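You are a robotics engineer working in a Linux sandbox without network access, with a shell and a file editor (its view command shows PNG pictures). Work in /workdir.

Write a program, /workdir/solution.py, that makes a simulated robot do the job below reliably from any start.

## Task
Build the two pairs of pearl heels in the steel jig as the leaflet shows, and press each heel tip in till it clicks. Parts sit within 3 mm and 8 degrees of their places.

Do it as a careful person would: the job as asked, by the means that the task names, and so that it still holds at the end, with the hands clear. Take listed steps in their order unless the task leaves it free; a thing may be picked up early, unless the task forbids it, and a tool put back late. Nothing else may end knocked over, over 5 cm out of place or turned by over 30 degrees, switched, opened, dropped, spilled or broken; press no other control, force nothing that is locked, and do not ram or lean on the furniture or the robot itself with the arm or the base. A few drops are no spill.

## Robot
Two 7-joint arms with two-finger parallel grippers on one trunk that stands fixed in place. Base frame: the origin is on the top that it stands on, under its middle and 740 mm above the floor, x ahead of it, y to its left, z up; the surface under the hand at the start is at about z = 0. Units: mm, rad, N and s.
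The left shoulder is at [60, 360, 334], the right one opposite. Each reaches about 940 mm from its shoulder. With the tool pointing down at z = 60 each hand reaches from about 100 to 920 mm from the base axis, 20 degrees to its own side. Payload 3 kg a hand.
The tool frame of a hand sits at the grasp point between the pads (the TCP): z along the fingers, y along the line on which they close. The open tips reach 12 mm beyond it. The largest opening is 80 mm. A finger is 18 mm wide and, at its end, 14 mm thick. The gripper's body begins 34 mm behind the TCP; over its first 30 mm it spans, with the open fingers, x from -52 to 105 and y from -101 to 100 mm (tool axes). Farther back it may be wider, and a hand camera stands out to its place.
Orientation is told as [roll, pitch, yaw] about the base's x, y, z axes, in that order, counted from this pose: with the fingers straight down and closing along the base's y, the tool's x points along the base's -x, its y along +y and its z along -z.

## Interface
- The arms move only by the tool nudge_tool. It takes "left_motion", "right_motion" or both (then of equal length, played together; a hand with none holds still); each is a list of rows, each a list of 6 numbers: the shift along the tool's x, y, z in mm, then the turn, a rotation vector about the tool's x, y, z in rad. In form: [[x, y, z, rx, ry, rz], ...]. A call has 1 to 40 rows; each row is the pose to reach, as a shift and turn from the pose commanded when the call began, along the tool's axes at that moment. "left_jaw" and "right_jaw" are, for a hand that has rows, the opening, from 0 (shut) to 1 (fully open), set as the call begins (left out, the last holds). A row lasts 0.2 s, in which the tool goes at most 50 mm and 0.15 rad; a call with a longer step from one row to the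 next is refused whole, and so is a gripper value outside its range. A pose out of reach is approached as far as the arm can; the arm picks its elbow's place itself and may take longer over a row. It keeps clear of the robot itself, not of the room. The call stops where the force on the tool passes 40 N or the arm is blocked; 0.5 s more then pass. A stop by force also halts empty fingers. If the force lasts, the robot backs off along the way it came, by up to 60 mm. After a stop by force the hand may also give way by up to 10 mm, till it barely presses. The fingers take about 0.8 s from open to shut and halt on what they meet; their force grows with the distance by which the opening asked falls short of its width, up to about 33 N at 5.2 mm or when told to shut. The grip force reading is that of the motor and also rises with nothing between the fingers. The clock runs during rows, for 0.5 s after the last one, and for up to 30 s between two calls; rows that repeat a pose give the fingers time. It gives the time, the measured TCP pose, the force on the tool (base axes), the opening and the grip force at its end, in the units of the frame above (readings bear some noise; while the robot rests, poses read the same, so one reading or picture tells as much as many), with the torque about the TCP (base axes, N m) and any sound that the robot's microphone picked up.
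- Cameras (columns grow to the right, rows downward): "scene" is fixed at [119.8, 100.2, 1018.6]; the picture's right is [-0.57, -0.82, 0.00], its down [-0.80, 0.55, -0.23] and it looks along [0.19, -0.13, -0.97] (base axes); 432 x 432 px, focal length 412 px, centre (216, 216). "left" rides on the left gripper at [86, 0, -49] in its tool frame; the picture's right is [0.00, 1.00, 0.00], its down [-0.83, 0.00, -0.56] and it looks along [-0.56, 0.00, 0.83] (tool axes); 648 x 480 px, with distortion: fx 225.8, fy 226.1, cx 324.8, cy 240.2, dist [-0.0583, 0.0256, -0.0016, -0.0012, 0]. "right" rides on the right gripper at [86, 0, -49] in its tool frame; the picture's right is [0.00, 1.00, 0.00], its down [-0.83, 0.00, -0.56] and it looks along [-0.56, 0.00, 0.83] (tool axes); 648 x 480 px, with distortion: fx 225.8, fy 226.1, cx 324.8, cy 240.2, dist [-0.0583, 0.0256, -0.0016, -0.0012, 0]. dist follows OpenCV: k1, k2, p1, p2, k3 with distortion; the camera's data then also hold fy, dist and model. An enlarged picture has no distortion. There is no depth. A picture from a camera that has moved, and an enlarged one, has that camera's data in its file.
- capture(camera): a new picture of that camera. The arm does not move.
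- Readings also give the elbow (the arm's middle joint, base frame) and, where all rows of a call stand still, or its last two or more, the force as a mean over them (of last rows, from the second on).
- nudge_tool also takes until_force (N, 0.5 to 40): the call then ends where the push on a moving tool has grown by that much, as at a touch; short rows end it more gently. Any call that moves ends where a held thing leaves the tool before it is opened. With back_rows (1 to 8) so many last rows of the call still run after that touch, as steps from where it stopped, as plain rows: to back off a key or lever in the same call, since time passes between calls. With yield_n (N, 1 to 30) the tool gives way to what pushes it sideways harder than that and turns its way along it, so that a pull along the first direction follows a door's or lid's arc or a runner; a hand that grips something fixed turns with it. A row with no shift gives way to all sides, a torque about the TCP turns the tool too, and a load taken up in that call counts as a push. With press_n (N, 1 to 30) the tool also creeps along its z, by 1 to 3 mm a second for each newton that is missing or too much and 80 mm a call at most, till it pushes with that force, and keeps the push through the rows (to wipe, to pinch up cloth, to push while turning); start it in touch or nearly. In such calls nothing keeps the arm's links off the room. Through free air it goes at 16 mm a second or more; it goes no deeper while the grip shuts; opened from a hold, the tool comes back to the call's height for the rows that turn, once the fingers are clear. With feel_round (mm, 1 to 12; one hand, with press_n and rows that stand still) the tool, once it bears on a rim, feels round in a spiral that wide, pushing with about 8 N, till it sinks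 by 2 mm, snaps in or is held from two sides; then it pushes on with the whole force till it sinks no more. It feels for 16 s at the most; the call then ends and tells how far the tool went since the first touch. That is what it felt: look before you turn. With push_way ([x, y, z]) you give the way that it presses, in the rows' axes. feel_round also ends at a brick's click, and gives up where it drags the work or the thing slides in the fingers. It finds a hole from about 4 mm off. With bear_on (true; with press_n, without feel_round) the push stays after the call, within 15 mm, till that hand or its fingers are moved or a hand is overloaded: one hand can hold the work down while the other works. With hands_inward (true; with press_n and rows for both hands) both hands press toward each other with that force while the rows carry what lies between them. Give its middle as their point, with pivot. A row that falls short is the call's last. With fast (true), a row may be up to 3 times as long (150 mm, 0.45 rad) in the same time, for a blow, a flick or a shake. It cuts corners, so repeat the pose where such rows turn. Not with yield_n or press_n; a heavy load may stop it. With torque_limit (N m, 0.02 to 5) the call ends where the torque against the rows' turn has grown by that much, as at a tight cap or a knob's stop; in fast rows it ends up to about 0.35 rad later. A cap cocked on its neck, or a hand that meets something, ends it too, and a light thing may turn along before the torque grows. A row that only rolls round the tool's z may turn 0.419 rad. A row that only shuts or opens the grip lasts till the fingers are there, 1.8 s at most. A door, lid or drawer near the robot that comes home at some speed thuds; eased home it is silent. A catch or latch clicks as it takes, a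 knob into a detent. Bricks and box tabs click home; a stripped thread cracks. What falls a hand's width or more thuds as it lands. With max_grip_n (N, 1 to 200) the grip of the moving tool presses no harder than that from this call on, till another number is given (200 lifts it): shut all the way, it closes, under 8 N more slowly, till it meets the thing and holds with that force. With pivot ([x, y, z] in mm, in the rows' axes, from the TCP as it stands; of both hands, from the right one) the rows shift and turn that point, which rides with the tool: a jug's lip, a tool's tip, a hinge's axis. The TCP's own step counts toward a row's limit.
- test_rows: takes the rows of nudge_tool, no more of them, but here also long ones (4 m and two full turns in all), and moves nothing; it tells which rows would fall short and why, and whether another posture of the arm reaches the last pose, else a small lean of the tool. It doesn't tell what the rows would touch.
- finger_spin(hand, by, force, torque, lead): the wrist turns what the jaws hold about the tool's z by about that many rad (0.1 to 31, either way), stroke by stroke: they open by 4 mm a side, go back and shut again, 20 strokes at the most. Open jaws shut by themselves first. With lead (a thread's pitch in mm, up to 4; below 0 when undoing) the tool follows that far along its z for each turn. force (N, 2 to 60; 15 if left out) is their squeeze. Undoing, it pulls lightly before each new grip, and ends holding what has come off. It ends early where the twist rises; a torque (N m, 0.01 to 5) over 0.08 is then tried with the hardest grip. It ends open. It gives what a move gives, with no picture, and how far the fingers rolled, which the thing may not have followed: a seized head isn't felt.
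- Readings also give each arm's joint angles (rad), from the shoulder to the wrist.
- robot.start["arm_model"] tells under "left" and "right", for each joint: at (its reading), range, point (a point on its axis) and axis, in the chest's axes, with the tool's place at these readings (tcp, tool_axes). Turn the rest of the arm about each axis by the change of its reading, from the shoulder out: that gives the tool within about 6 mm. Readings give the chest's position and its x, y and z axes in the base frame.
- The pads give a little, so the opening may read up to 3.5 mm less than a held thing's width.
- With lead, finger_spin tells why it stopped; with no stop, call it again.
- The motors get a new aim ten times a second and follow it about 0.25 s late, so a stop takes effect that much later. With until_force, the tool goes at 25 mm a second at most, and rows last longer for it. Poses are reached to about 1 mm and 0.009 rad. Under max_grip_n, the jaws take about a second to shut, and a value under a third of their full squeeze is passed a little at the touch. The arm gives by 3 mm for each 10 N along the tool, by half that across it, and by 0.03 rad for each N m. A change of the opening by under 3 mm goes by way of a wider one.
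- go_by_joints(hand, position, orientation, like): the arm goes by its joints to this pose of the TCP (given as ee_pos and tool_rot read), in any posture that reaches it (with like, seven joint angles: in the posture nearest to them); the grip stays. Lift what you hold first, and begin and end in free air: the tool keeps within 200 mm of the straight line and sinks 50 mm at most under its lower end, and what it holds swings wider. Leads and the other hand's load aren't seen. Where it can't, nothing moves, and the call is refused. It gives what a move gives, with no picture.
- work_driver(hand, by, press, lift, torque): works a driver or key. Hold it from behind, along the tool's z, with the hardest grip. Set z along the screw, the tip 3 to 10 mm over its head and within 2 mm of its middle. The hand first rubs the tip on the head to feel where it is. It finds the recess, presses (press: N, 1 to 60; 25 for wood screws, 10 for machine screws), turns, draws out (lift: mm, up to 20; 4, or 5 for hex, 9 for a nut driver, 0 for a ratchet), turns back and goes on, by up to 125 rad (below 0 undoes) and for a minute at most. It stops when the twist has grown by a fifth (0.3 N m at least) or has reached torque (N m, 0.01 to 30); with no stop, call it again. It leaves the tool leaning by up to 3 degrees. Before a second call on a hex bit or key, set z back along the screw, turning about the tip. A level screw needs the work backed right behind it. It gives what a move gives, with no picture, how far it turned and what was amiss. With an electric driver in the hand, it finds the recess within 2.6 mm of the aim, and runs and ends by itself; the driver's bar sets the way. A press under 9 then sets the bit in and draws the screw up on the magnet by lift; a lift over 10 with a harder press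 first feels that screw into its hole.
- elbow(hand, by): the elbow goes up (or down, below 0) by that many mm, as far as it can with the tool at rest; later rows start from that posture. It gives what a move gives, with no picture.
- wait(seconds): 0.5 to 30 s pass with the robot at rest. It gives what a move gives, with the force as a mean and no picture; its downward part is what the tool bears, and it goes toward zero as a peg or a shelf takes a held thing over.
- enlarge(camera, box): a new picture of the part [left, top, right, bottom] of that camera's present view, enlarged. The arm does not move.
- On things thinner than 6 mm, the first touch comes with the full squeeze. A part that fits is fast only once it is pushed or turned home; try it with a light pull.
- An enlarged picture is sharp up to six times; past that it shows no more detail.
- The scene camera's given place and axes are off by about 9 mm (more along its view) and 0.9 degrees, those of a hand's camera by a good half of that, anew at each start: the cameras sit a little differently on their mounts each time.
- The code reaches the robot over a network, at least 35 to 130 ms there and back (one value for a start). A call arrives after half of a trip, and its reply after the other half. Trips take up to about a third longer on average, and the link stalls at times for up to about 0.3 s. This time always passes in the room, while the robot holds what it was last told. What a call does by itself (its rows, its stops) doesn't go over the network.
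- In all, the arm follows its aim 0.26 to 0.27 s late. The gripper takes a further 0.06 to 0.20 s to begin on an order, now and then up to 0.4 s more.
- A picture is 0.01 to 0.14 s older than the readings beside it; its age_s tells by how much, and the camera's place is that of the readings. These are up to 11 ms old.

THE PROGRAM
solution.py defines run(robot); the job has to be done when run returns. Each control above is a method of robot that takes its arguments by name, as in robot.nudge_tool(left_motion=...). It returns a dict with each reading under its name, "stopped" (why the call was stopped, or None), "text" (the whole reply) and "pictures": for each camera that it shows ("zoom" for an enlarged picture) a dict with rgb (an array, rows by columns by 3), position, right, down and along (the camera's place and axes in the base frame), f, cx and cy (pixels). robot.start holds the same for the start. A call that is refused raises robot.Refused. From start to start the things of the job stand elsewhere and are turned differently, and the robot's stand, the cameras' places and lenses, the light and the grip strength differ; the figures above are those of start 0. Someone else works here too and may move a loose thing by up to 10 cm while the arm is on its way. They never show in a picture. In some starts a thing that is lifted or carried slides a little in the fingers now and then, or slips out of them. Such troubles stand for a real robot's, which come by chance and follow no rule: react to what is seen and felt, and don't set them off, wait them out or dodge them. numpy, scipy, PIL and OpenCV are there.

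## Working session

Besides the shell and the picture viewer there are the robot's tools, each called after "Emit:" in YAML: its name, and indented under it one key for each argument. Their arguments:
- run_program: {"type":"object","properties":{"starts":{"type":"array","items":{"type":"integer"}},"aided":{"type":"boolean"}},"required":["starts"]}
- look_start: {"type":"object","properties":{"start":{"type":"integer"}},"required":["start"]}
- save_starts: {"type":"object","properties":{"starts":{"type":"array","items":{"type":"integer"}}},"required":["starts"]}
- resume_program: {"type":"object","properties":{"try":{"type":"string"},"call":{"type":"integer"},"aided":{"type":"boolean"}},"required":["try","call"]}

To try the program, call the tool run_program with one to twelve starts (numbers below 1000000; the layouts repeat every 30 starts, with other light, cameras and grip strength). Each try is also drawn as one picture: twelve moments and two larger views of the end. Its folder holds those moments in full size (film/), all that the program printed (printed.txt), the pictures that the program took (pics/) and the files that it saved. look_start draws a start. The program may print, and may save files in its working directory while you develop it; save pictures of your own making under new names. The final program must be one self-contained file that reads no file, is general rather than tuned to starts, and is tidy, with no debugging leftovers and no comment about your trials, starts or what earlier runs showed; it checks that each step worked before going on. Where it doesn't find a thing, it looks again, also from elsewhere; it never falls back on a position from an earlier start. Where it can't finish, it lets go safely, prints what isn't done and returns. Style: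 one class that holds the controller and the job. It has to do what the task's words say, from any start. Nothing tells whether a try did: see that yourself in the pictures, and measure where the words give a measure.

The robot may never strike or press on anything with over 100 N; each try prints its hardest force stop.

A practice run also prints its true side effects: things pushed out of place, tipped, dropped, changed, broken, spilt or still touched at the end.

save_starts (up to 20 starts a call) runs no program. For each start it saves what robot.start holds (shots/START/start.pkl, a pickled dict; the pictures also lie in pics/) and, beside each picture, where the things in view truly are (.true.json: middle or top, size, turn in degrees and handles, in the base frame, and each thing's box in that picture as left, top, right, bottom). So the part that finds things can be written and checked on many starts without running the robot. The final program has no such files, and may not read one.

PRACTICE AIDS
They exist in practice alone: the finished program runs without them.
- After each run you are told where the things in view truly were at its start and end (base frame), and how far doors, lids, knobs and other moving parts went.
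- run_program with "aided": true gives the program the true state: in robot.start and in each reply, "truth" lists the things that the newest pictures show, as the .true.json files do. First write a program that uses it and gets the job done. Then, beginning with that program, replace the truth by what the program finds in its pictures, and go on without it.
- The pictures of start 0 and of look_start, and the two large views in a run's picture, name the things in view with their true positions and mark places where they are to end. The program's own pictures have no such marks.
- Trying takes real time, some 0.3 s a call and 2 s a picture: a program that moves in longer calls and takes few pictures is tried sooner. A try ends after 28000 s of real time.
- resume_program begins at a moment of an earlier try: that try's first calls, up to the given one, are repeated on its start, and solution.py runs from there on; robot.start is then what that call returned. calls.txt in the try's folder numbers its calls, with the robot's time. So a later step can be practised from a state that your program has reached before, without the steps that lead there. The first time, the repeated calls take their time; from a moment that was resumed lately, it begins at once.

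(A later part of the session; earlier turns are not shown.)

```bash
                reach = max(np.linalg.norm(pose[:3, 3] - self.arms[hand].base) for pose in [thing.pose] + ([self.target(step)] if step else []))
                if clear and reach < 860 and all(plan.cost > clear[0].cost + extra + 0.6 for plan in plans):
                    plan = self.best_grasp(hand, step, thing, clear)
                    if plan:
                        plan.cost += extra
                        plans.append(plan)
        return min(plans, key=lambda plan: plan.cost, default=None)

    def take(self, things, step=None):
        """Pick up one of these parts, in a way that suits the step if one is given. Tells whether there was a way."""
        plan = self.choose_grasp(things, step)
        if plan is None:
            return False
        hand, known = plan.hand, plan.thing
        name = f'the {known.colour} {known.kind}'
        known.tries += 1
        self.use(hand)
        self.hover(hand, plan)
        middle = middle_of(known.kind, known.pose)
        self.scan(hand, middle, 130)
        thing = self.examine(hand, middle, 12, (known.kind,), known.supports)
        if thing is None or thing.trust < SURE:
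            self.forget([known, thing])
            raise Setback(f'{name} is no longer there')
        plan = self.best_grasp(hand, step, thing, self.clear_grasps(thing, step is None))
        if plan is None or thing.colour != known.colour:
            raise Setback(f'{name} is not as it seemed')
        way = way_up(plan.tool)
        self.hover(hand, plan)
        if not self.reaches(hand, [plan.tool]) or self.glide(hand, shifted(plan.tool, way * 45), 5, plan.opening, until_force=10):
            raise Setback(f'the way down to {name} is not free')
        before = middle_of(thing.kind, thing.pose)
        view = self.look(hand, before, VIEW_RADIUS[thing.kind])
        found = refit([thing.view, view], thing)
        view.fits = thing.view.fits = [(thing.kind, found.pose)]
        log('take', thing.kind, thing.colour, 'trust %.2f share %.2f sup %.2f' % (thing.trust, found.share, support(view, thing.kind, found.pose, 0.8)), before, middle_of(thing.kind, found.pose) - before, found.pose[:3, 2], 'cost %.2f' % plan.cost)
        if found.share < 0.35:
            raise Setback(f'{name} has moved')
        thing.pose = found.pose
        self.close_on(hand, shifted(plan.tool, middle_of(thing.kind, thing.pose) - before), way, width_of(thing.kind))
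        self.lift(hand, thing, way)
        return True

    def close_on(self, hand, tool, way, width):
        """Go down to a grasp pose and shut the fingers on something of that width."""
        self.glide(hand, self.approach(hand, tool, way, (22, 14, 7)), 2, until_force=5)
        log('at', (self.tool(hand) - tool)[:3, 3])
        if np.linalg.norm(self.tool(hand)[:3, 3] - tool[:3, 3]) > 3:
            raise Setback('the fingers met something')
        opening = self.opening(hand)
        self.set_fingers(hand, 0)
        if not -5.8 < self.opening(hand) - width < 2.5:
            self.set_fingers(hand, opening)
            raise Setback('the fingers missed')

    def lift(self, hand, thing, way):
        self.held, thing.grip = thing, inverse(self.tool(hand)) @ thing.pose
        thing.width, thing.grip_known = self.opening(hand), True
        thing.grip[1, 3] -= middle_of(thing.kind, thing.grip)[1]
        start = self.aim[hand]
        if self.nudge(hand, [shifted(start, way * rise) for rise in np.r_[2, 5, 10, np.linspace(18, HOVER, 7)]]):
            raise Setback(f'the {thing.kind} does not come free')

    def free_places(self, thing):
        """Tool poses at which a held part could be set down, and what speaks against each."""
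        if thing.kind == 'keeper':
            tools = placings('keeper', self.jig @ frame((KEEPER_EDGE + 2, 0, SPACER_TOP + KEEPER_HALF[2])), thing.grip)
            return tools, np.zeros(len(tools))
        grid = np.array([(x, y, MAT_TOP) for x in range(-120, 101, 20) for y in range(-340, 341, 20)], float)
        spots = carry(self.jig, grid)
        room = room_gaps(self.kit_solids(), spots[:, None] + UP * 6, np.zeros(1), -100, 80)
        reach = np.min([abs(np.linalg.norm(spots - self.arms[hand].base, axis=1) - 480) for hand in self.mat], 0)
        costs = np.maximum(80 - room, 0) / 12 + np.linalg.norm(spots - self.tool(self.hand)[:3, 3], axis=1) / 400 + (abs(grid[:, 0]) + reach) / 200
        some = np.argsort(costs)[:48:3]
        tools = frame(spots[some])[:, None] @ resting_tools(thing.kind, thing.grip)
        return tools.reshape(-1, 4, 4), np.repeat(costs[some], tools.shape[1])

    def set_down(self):
        """Put the held thing down where there is room, so that it can be taken anew."""
        hand, thing = self.hand, self.held
        tools, costs = self.free_places(thing)
        costs += self.crowding(tools, UP, width_of(thing.kind) + 9, thing, 1)
        k = self.travel_to_best(hand, shifted(tools, UP * HOVER), costs + self.postures(hand, tools)[1])
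        if k is None:
            raise Setback(f'there is no room to put the {thing.kind} down')
        if not self.glide(hand, shifted(tools[k], UP * 20), 5, until_force=8):
            self.glide(hand, shifted(tools[k], -UP * (3 if thing.grip_known else 15)), 1.5, until_force=4)
        self.held = None
        self.forget([thing])
        self.set_fingers(hand, self.opening(hand) + 10)
        self.rise(hand)
        if thing.kind != 'keeper':
            self.take_stock(tools[k][:3, 3])

    def shift_part(self, things):
        """Move one of these parts to a free spot, or else a part that crowds them."""
        middles = np.array([middle_of(thing.kind, thing.pose) for thing in things])
        neighbours = [thing for thing in self.loose() if thing.kind in SHAPES
                      and 1 < np.linalg.norm(middles - middle_of(thing.kind, thing.pose), axis=1).min() < 90]
        if not self.take(things) and not self.take(neighbours):
            raise Setback(f'there is no way to take the {things[0].colour} {things[0].kind}')
        self.set_down()

'''+s[b:]
a=s.index('    def draw_keeper')
s=s[:a]+'''    def draw_keeper(self, hand, keeper, goal):
        """Bring the keeper to where a hand can take it across; it is pinched between its middle holes."""
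        tools = keeper.pose @ frame(UP * max(9, MAT_TOP + 14 - keeper.pose[2, 3])) @ spins(2) @ frame(rotation=TOOL_DOWN)
        k = self.travel_to_best(hand, shifted(tools, UP * HOVER), self.crowding(tools, UP, 44, keeper))
        if k is None:
            raise Setback('the keeper cannot be reached')
        grip = inverse(tools[k]) @ keeper.pose
        self.set_fingers(hand, 44)
        self.study_keeper(hand, keeper)
        self.close_on(hand, keeper.pose @ inverse(grip), UP, KEEPER_WEB)
        gap = (keeper.pose - goal)[:3]
        if abs(gap[:, 3] / (30, 20, 2)).max() > 1 or angle_between(keeper.pose[:3, 2], UP) > 0.03 or abs(keeper.pose[:3, 1] @ goal[:3, 0]) > 0.02:
            self.lift(hand, keeper, UP)
            return self.set_down()
        for _ in range(2):
            self.glide(hand, shifted(self.aim[hand], (goal - self.tool(hand) @ grip)[:3, 3] * (1, 1, 0)), 3, until_force=15)
        keeper.pose = shifted(keeper.pose, (self.tool(hand) @ grip - keeper.pose)[:3, 3] * (1, 1, 0))
        self.set_fingers(hand, 44)
        self.glide(hand, shifted(self.aim[hand], UP * HOVER), 12)
        self.study_keeper(hand, keeper)

    def fetch_keeper(self, step):
        """Take the keeper; or else clear the way for that by one move."""
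        self.use(min(self.mat, key=lambda hand: abs(np.linalg.norm(self.jig[:3, 3] - self.arms[hand].base) - 450) - 100 * (hand == self.hand)))
        keeper = self.find_keeper(self.hand)
        self.scan(self.hand, keeper.pose[:3, 3], 200)
        plan = self.choose_grasp([keeper], step)
        if plan is None:
            goal = self.jig @ frame((KEEPER_EDGE, 0, SPACER_TOP + KEEPER_HALF[2]))
            balls = np.vstack([balls_of('keeper'), [(-x, 0, z, 10) for x in (38, 46) for z in (4, 18)]])
            in_the_way = [thing for thing in self.loose() if thing.kind in SHAPES
                          and room_gaps(solids_of(thing.kind, thing.pose), carry(goal[None], balls[:, :3]), balls[:, 3])[0] < 1]
            if in_the_way:
                return self.shift_part(in_the_way)
            self.draw_keeper(self.hand, keeper, goal)
            plan = self.choose_grasp(self.loose('keeper'), step)
        if plan:
            log('keeper plan', plan.cost, plan.opening, (inverse(self.jig) @ plan.tool)[:3, 3], plan.tool[:3, 2])
            hand, grip = plan.hand, inverse(plan.tool) @ keeper.pose
            self.use(hand)
            self.hover(hand, plan)
            self.set_fingers(hand, plan.opening)
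            self.study_keeper(hand, keeper)
            self.close_on(hand, keeper.pose @ inverse(grip), way_up(plan.tool), width_of('keeper'))
            self.lift(hand, keeper, way_up(plan.tool))

    def fetch(self, step):
        """Take a part for the step; or else move one so that it can be taken."""
        if step.kind == 'keeper':
            return self.fetch_keeper(step)
        if (step.kind, step.colour) in self.missing() and not self.loose(step.kind, step.colour):
            self.take_stock()
        things = self.loose(step.kind, step.colour)
        if not things:
            raise Setback(f'no {step.colour} {step.kind} is found')
        if not self.take(things, step):
            self.shift_part(things)
'''
s=s.replace('''    def crowding(self, tools, ways, opening, without):
        """A cost for tool poses where the hand has little room on its way in; infinite where it has none."""''','''    def crowding(self, tools, ways, opening, without, sink=0.0):
        """A cost for tool poses where the hand has little room on its way in; infinite where it has none."""''')
s=s.replace("ground = room_gaps([mat_solid(self.jig)], centres, balls[:, 3], 0, 2)","ground = room_gaps([mat_solid(self.jig)], centres, balls[:, 3], 0, 2) + sink")
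open(p,'w').write(s)

p='src/00_head.py'; s=open(p).read()
s=s.replace("KEEPER_HALF, KEEPER_WEB, KEEPER_EDGE = np.array([26.0, 146.0, 4.0]), 25.0, 98.5","KEEPER_HALF, KEEPER_WEB, KEEPER_EDGE, SPACER_TOP = np.array([26.0, 146.0, 4.0]), 25.0, 98.5, 21.0")
open(p,'w').write(s)
p='src/40_arm.py'; s=open(p).read()
s=s.replace("np.sign(y) * 112 + 5, 21))","np.sign(y) * 112 + 5, SPACER_TOP))").replace(", 'clutter': [(16, -15, 15)]}","}")
open(p,'w').write(s)
E
cat > src/80_place.py <<'E'

    # ------------------------------------------------------------ putting in place

    def study_load(self, hand):
        """Measure how the held thing sits in the fingers."""
        thing, tool = self.held, self.tool(hand)
        expected = tool @ thing.grip
        point = carry(tool, np.array([(45, 0, 8)]))[0] if thing.kind == 'keeper' else middle_of(thing.kind, expected)
        view = self.look(hand, point, 60 if thing.kind == 'keeper' else VIEW_RADIUS[thing.kind])
        lean = (0.02 if thing.kind in ('block', 'tip') else 0.1, 0.1)
        slides = [shifted(expected, UP * slide) for slide in (0, -3, -6)]
        pose, share = refine(view, MODELS[thing.kind], slides, held_near(expected, (3, 1, 3), lean, side=tool[:3, 1]))
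        grip = inverse(tool) @ pose
        log('load', thing.kind, 'share %.2f' % share, grip[:3, 3], 'd', (grip - thing.grip)[:3, 3], 'turn', turn_vector(grip[:3, :3] @ thing.grip[:3, :3].T) * 1000)
        view.fits = [(thing.kind, pose)]
        if share < 0.35:
            thing.grip_known = False
            raise Setback(f'the {thing.kind} does not sit in the fingers as it should')
        thing.grip = grip

    def study_seat(self, hand, step):
        """Where the step's part has to go, as the hand's camera sees the jig, or the keeper and the tube."""
        target = self.target(step)
        if step.kind == 'keeper':
            return target
        kind, base = ('jig', self.jig) if step.kind == 'block' else ('keeper', self.steps[4].thing.pose)
        view = self.look(hand, self.jig[:3, 3] + self.jig[:3, 1] * step.y + UP * (POCKET_RIM if kind == 'jig' else 60), 75)
        pose, share = refine(view, MODELS[kind], base, held_near(base, 1, 0.001, 0.002), (2,) + FINE)
        error = (pose - base)[:3, 3] * (share > 0.35)
        view.fits = [(kind, pose)]
        log('base', kind, 'share %.2f' % share, error)
        if step.kind == 'block':
            return shifted(target, error)
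        block = shifted(self.steps[POCKET_YS.index(step.y)].thing.pose, error)
        model = model_above('block', TUBE_TOP - 0.5 - min(step.entry, 15) * (step.kind != 'tip'))
        pose, share = refine(view, model, block, held_near(block, (1, 1, 0.02), 0.0002, 0.001), FINE)
        log('seat', 'share %.2f' % share, (pose - block)[:3, 3])
        view.fits.append(('block', pose))
        return shifted(target, error + (pose - block)[:3, 3] * (share > 0.4))

    def insert(self, hand, step, tool):
        """Lower the held thing into its seat, trying lightly round about where it meets the rim. Tells whether it is in."""
        key = carry(self.held.grip, UP[None] * lowest_point(step.kind))[0]
        inside, through = max(step.entry - 1.9, step.entry / 2), max(step.entry - 5, -1)

        def offset(pose):
            return (self.tool(hand) - pose)[:3] @ np.r_[key, 1]

        aim = self.approach(hand, tool, UP, step.entry + np.array([11, 8, 5, 2.5]), key)
        for count in range(PECKS):
            aside = 0.3 * np.sqrt(count) * np.array([np.cos(2.4 * count), np.sin(2.4 * count), 0])
            heights = np.r_[step.entry + 2.5, np.arange(step.entry + 2.5, through, -1.2), through]
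            self.nudge(hand, [shifted(aim, aside + UP * height) for height in heights], until_force=4 + count / 5)
            log('peck', step.kind, count, offset(tool) - UP * step.entry)
            if offset(tool)[2] < inside:
                break
            aim = shifted(aim, (aside - offset(tool)) * (1, 1, 0) / (count + 4))
        else:
            self.nudge(hand, [self.aim[hand]] * 2, press_n=6, feel_round=2, push_way=(-UP @ self.aim[hand][:3, :3]).tolist())
            self.aim[hand] = self.tool(hand)
            if offset(tool)[2] > inside:
                return False
        play = {'block': 0.8, 'tip': 7.0}.get(step.kind, 2.5)
        for force in (7, 12):
            if offset(tool)[2] > play:
                self.glide(hand, shifted(self.aim[hand], -UP * (offset(tool)[2] + 1)), 2.5, until_force=force)
        log('in', offset(tool))
        return offset(tool)[2] < play + 1.5

    def put(self, step):
        """Bring the held thing to its place and let go."""
        hand, thing = self.hand, self.held
        for studied in (False, True):
            plan = self.best_placing(hand, step, thing, thing.grip, self.joints(hand))
            if not np.isfinite(plan.cost):
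                raise Setback(f'the {step.kind} cannot be put in as it is held')
            self.hover(hand, plan)
            if not studied:
                self.study_load(hand)

        def tool_for(target):
            if step.kind in ('block', 'keeper'):
                return max(placings(step.kind, target, thing.grip), key=lambda tool: tool[:3, 1] @ plan.tool[:3, 1])
            return spun_toward(target, (plan.tool @ thing.grip)[:3, 1]) @ inverse(thing.grip)

        for _ in range(2):
            if self.glide(hand, shifted(tool_for(self.target(step)), UP * (step.entry + 15)), 5, until_force=8):
                raise Setback(f'the way down for the {step.kind} is not free')
            self.study_load(hand)
            if self.insert(hand, step, tool_for(self.study_seat(hand, step))):
                self.held = None
                self.forget([thing])
                self.set_fingers(hand, width_of(step.kind) + 9)
                self.glide(hand, shifted(self.aim[hand], UP * (100 if step.kind == 'keeper' else 45)), 12)
                return
        raise Setback(f'the {step.kind} does not go in')

    def seen_in_place(self, hand, step):
        """Whether the hand's camera shows the step's part in its place; a tip may still stand proud."""
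        target = self.target(step)
        view = self.look(hand, middle_of(step.kind, target), VIEW_RADIUS[step.kind] + 5)
        model = model_above('block', 3) if step.kind == 'block' else MODELS[step.kind]
        starts = [shifted(target, UP * rise) for rise in ((0, 3, 6) if step.kind in ('tip', 'keeper') else (0, 2))]
        pose, share = refine(view, model, starts, held_near(target, (0.5, 0.5, 5), 0.05, 0.05))
        shift, lean = (pose - target)[:3, 3], angle_between(pose[:3, 2], UP)
        view.fits = [(step.kind, pose)]
        log('placed', step.kind, 'share %.2f' % share, shift, 'lean %.3f' % lean)
        return (share > 0.38 and np.linalg.norm(shift[:2]) < 2.8 and -2.8 < shift[2] < (8 if step.kind == 'tip' else 2.5)
                and lean < (0.035 if step.kind in ('block', 'keeper') else 0.12))

    def confirm(self, step, from_here):
        """Look whether the step's part is in its place, if need be from several sides, and note it there."""
        hand, target = self.hand, self.target(step)
        seen = from_here and self.seen_in_place(hand, step)
        self.rise(hand)
        for side in ((-0.7, 0.2, 1), (-0.2, -0.6, 1)):
            distance = 280 if step.kind == 'keeper' else 170
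            seen = seen or (self.stand_over(hand, middle_of(step.kind, target), distance, side) and self.seen_in_place(hand, step))
        if seen:
            step.thing = Record(kind=step.kind, colour=step.colour, pose=target, placed=True, trust=1.0)
            self.forget(self.loose('keeper') if step.kind == 'keeper' else [])
            self.things.append(step.thing)
        return seen

    def press(self, step):
        """Press a tip with the shut fingers till it clicks home."""
        hand = self.hand
        tools = self.target(step) @ frame(UP * (SHAPES['tip'].top + 12)) @ spins(12) @ frame(rotation=TOOL_DOWN)
        k = self.travel_to_best(hand, shifted(tools, UP * 45), self.postures(hand, tools)[1])
        if k is None:
            raise Setback('the tip cannot be reached')
        self.set_fingers(hand, 0)
        for force in (20, 28, 36):
            aim = self.approach(hand, tools[k], UP, (20, 15, 11))
            self.glide(hand, shifted(aim, -UP * 14), 1.2, until_force=force)
            clicked, rest = 'snap' in self.reading.get('heard', ''), (self.tool(hand) - tools[k])[2, 3]
            log('press', force, (self.tool(hand) - tools[k])[:3, 3], clicked)
            self.glide(hand, shifted(aim, UP * 22), 6)
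            if -3 < rest < (2.5 if clicked else 1.2 * (force > 30)):
                step.done = True
                return self.rise(hand)
        raise Setback('the tip does not click home')
E
cat > src/90_job.py <<'E'

    # ------------------------------------------------------------ the job

    def jig_guesses(self):
        """Where the jig seems to be: to the scene camera, as the arms stand and with both parked, then to the hands."""
        picture = self.reading['pictures']['scene']
        yield spot_jig(make_view(picture, camera_pose(picture)))[1]
        for hand in HANDS:
            self.use(hand)
        picture = self.robot.capture(camera='scene')['pictures']['scene']
        yield spot_jig(make_view(picture, camera_pose(picture)))[1]
        for hand, y in zip(HANDS, (200, -200)):
            self.use(hand)
            if self.stand_over(hand, np.array([350, y, 0]), 480):
                yield spot_jig(self.look(hand, np.array([350, y, 0]), 450))[1]

    def get_ready(self):
        """Find the jig, calibrate the hands' cameras on it and take stock of the bench."""
        for self.jig in self.jig_guesses():
            for hand in HANDS:
                self.rise(hand, 380)
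            for hand in HANDS[::-1 if self.jig[1, 3] > 0 else 1]:
                self.use(hand)
                self.calibrate(hand)
                log(hand, hand in self.mat, self.jig[:3, 3], turn_vector(self.jig[:3, :3]) * 1000)
            if self.mat:
                self.use(self.hand if self.hand in self.mat else next(iter(self.mat)))
                self.find_keeper(self.hand)
                return self.take_stock()
        raise Setback('the jig is not found')

    def attempt(self, step):
        """Go on with a step from where it stands."""
        if step.thing is None and self.held is None:
            self.fetch(step)
            checkpoint(self, 'taken')
        if step.thing is None and self.held and (self.held.kind, self.held.colour) == (step.kind, step.colour):
            self.put(step)
            if not self.confirm(step, True):
                raise Setback(f'the {step.colour} {step.kind} is not seen in its place')
        if step.thing and step.kind == 'tip':
            self.press(step)
        step.done = step.thing is not None

    def recover(self, step):
        """After a setback: get the hand clear and empty, and look for whatever is no longer accounted for."""
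        hand, place = self.hand, self.tool(self.hand)[:3, 3]
        lost = self.held if self.opening(hand) < 2 else None
        if lost:
            self.forget([lost])
            self.held = None
        self.rise(hand)
        if self.held:
            self.set_down()
        elif lost and step.thing is None and np.linalg.norm((place - self.target(step)[:3, 3])[:2]) < 60:
            self.confirm(step, False)
        self.take_stock(place)

    def carry_out(self, step):
        """Work at a step till it is done; a setback is followed by a new attempt."""
        setback = None
        for _ in range(ATTEMPTS):
            try:
                if setback:
                    self.recover(step)
                setback = None
                self.attempt(step)
            except (Setback, self.robot.Refused) as trouble:
                setback = trouble
                log('SETBACK', trouble)
                print(f'Setback: {trouble}.')
            if step.done:
                return
        raise Setback(f'the {step.colour} {step.kind} could not be put in')

    def stand_clear(self):
        """Put down whatever is held and park the arms."""
        try:
            if self.hand:
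                self.rise(self.hand)
            if self.held:
                self.set_down()
            for hand in sorted(HANDS, key=lambda one: one == self.hand):
                self.use(hand)
        except (Setback, self.robot.Refused) as trouble:
            print(f'The hands are not quite clear: {trouble}.')

    def build(self):
        try:
            self.get_ready()
            for step in self.steps:
                self.carry_out(step)
        except (Setback, self.robot.Refused) as trouble:
            print(f'Stopped: {trouble}.')
        self.stand_clear()
        left = [f'{step.colour} {step.kind}' for step in self.steps if not step.done]
        print(f'Not done: {", ".join(left)}.' if left else 'Both pairs of heels are built, and all four tips are pressed home.')


def run(robot):
    HeelBuilder(robot).build()
E
python - <<'E'
p='/workdir/src/50_core.py'; s=open(p).read()
s=s.replace('''        if len(views) < 3:
            raise Setback('the jig is not seen from enough sides')
        mount, jig, quality = calibrate(views, *rough_calibration(views, seen_at, self.mount[hand]), (2.5, 1.5, 0.8, 0.5, 0.4))
        if quality < 0.6:
            raise Setback(f'the {hand} camera does not agree with the jig')
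        self.mount[hand], self.jig = mount, jig
        self.mat[hand] = mat_colour(views)
''','''        if len(views) >= 3:
            mount, jig, quality = calibrate(views, *rough_calibration(views, seen_at, self.mount[hand]), (2.5, 1.5, 0.8, 0.5, 0.4))
            log('calibrate', hand, len(views), quality, mount[:3, 3])
            if quality > 0.6:
                self.mount[hand], self.jig, self.mat[hand] = mount, jig, mat_colour(views)
''')
s=s.replace('''    def set_fingers(self''','''    def rise(self, hand, height=150.0):
        """Draw the hand up to that height, out of whatever it is in."""
        start, way = self.aim[hand], way_up(self.aim[hand])
        length = (height - start[2, 3]) / way[2]
        if length > 1:
            self.nudge(hand, [shifted(start, way * min(rise, length)) for rise in np.r_[3, 8, np.arange(16, length + 20, 20)]])

    def set_fingers(self''')
open(p,'w').write(s)
p='/workdir/src/45_grips.py'; s=open(p).read()
s=s.replace("entry=entry, thing=None)","entry=entry, thing=None, done=False)")
open(p,'w').write(s)
E
cat > w/e2.py <<'E'
_ready = HeelBuilder.get_ready
def get_ready(b):
    if b.jig is None:
        _ready(b)
        for t in b.things: log(t.kind, t.colour, t.pose[:3, 3], t.pose[:3, 2], '%.2f' % t.trust)
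        checkpoint(b, 'ready')
HeelBuilder.get_ready = get_ready
_carry_out = HeelBuilder.carry_out
def carry_out(b, step):
    if not step.done:
        _carry_out(b, step); checkpoint(b, 'done %d' % b.steps.index(step) if 0 else 'done'); save_views(b) if 0 else None
HeelBuilder.carry_out = carry_out
def run(robot):
    b = builder(robot)
    try:
        b.build()
    except Exception:
        log(traceback.format_exc()); print(traceback.format_exc()[-300:])
    checkpoint(b, 'end'); save_views(b)
E
python - <<'E'
p='/workdir/w/spy.py'; s=open(p).read()
s=s.replace("    for old in VIEWS[-3:-2]: old.blurs = {}\n","    for old in VIEWS[-6:-5]: pack(old)\n")
s=s.replace("def save_views(b):","""def pack(v):
    k = [i for i, w in enumerate(VIEWS) if w is v][0]; v.blurs = {}
    if v.rgb is None: return
    w = slim(v); w.jpg = cv2.imencode('.jpg', v.rgb, [cv2.IMWRITE_JPEG_QUALITY, 95, cv2.IMWRITE_JPEG_SAMPLING_FACTOR, cv2.IMWRITE_JPEG_SAMPLING_FACTOR_444])[1]; w.rgb = None; VIEWS[k] = w
def save_views(b):""")
a=s.index("    out = []\n"); b=s.index("STATES = {}")
s=s[:a]+"    for v in list(VIEWS): pack(v)\n    pickle.dump(dict(views=VIEWS, jig=b.jig, mount=b.mount), open('views.pkl', 'wb'))\n"+s[b:]
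open(p,'w').write(s)
E
echo "def checkpoint(*a): pass" >> dev.py
export OMP_NUM_THREADS=1; cat > w/a.py <<'E'
from dev import *
d=load_views('015_start0'); b=state('015_start0'); b.hand='left'
steps=iter(b.steps[4:]); V=d['views']
for i,v in enumerate(V):
    if v.by=='let_go':
        s=next(steps); b.look=lambda *a:v; print('POS',b.seen_in_place('left',s))
        w=V[i-1]
        if w.by=='study_seat': b.look=lambda *a:w; print('    NEG',b.seen_in_place('left',s))
        v.blurs={}; w.blurs={}
E
./py w/a.py | paste - - 
```

```text
placed keeper share 0.49 [-0.8  -0.73  0.78] lean 0.014	POS True
placed ring share 0.69 [-0.22  0.12 -0.26] lean 0.003	POS True
placed ring share 0.20 [ 0.09  0.   -0.21] lean 0.022	    NEG False
placed ring share 0.69 [ 0.27 -0.54 -0.31] lean 0.005	POS True
placed ring share 0.25 [ 0.12 -0.21 -1.57] lean 0.030	    NEG False
placed pearl share 0.28 [ 0.09 -0.25 -0.26] lean 0.006	POS False
placed pearl share 0.05 [ 0.05 -0.01 -2.29] lean 0.013	    NEG False
placed pearl share 0.50 [ 0.58 -0.09 -1.47] lean 0.021	POS True
placed pearl share 0.15 [ 0.3  -0.24 -4.4 ] lean 0.010	    NEG False
placed pearl share 0.77 [ 0.5  -0.88 -0.83] lean 0.008	POS True
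placed pearl share 0.14 [-0.    0.19 -3.24] lean 0.004	    NEG False
placed pearl share 0.80 [ 0.35 -0.92 -0.37] lean 0.002	POS True
placed pearl share 0.19 [-0.18  0.26 -2.69] lean 0.017	    NEG False
placed ring share 0.74 [-0.13 -0.19 -0.35] lean 0.004	POS True
placed ring share 0.10 [ 0.1  -0.01  2.36] lean 0.034	    NEG False
placed ring share 0.70 [ 0.32 -0.09 -0.82] lean 0.002	POS True
placed ring share 0.10 [ 0.05 -0.09  2.3 ] lean 0.008	    NEG False
placed tip share 0.80 [-0.18  0.14  5.42] lean 0.018	POS True
placed tip share 0.12 [-0.04  0.05  2.29] lean 0.010	    NEG False
placed tip share 0.77 [0.45 0.52 3.95] lean 0.033	POS True
placed tip share 0.12 [0.02 0.06 1.55] lean 0.009	    NEG False
placed tip share 0.75 [0.41 0.16 5.86] lean 0.010	POS True
placed tip share 0.13 [ 0.04  0.01 -1.86] lean 0.008	    NEG False
placed tip share 0.64 [0.46 0.2  3.22] lean 0.039	POS True
placed tip share 0.10 [-0.03  0.05  5.68] lean 0.037	    NEG False
```

```bash
cd /workdir && cat mk.sh && wc -l src/*.py && ls w runs | head -100
```

```text
#!/bin/bash
# usage: mk.sh [extra dev files...]
cd /workdir; cat src/*.py "$@" > solution.py; python -c "import ast;ast.parse(open('solution.py').read())"; wc -l solution.py
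    74 src/00_head.py
    82 src/10_geom.py
   217 src/20_contour.py
   161 src/25_models.py
   243 src/30_detect.py
   251 src/40_arm.py
    94 src/45_grips.py
   250 src/50_core.py
   107 src/60_find.py
   261 src/70_pick.py
   142 src/80_place.py
   101 src/90_job.py
  1983 total
runs:
002_start1
003_start0
004_start0
005_start0
006_start0
007_start0
007_start11
008_start1
008_start12
008_start15
008_start16
008_start3
008_start4
008_start5
008_start7
009_start31
009_start33
009_start34
009_start35
009_start37
009_start42
009_start45
009_start46
010_start0
011_start0
012_start0
013_start0
014_start0
015_start0
016_start0

w:
a.py
e1.py
e2.py
e3.py
e4.py
id.py
med.py
plan.py
res.py
show.py
spy.py
```

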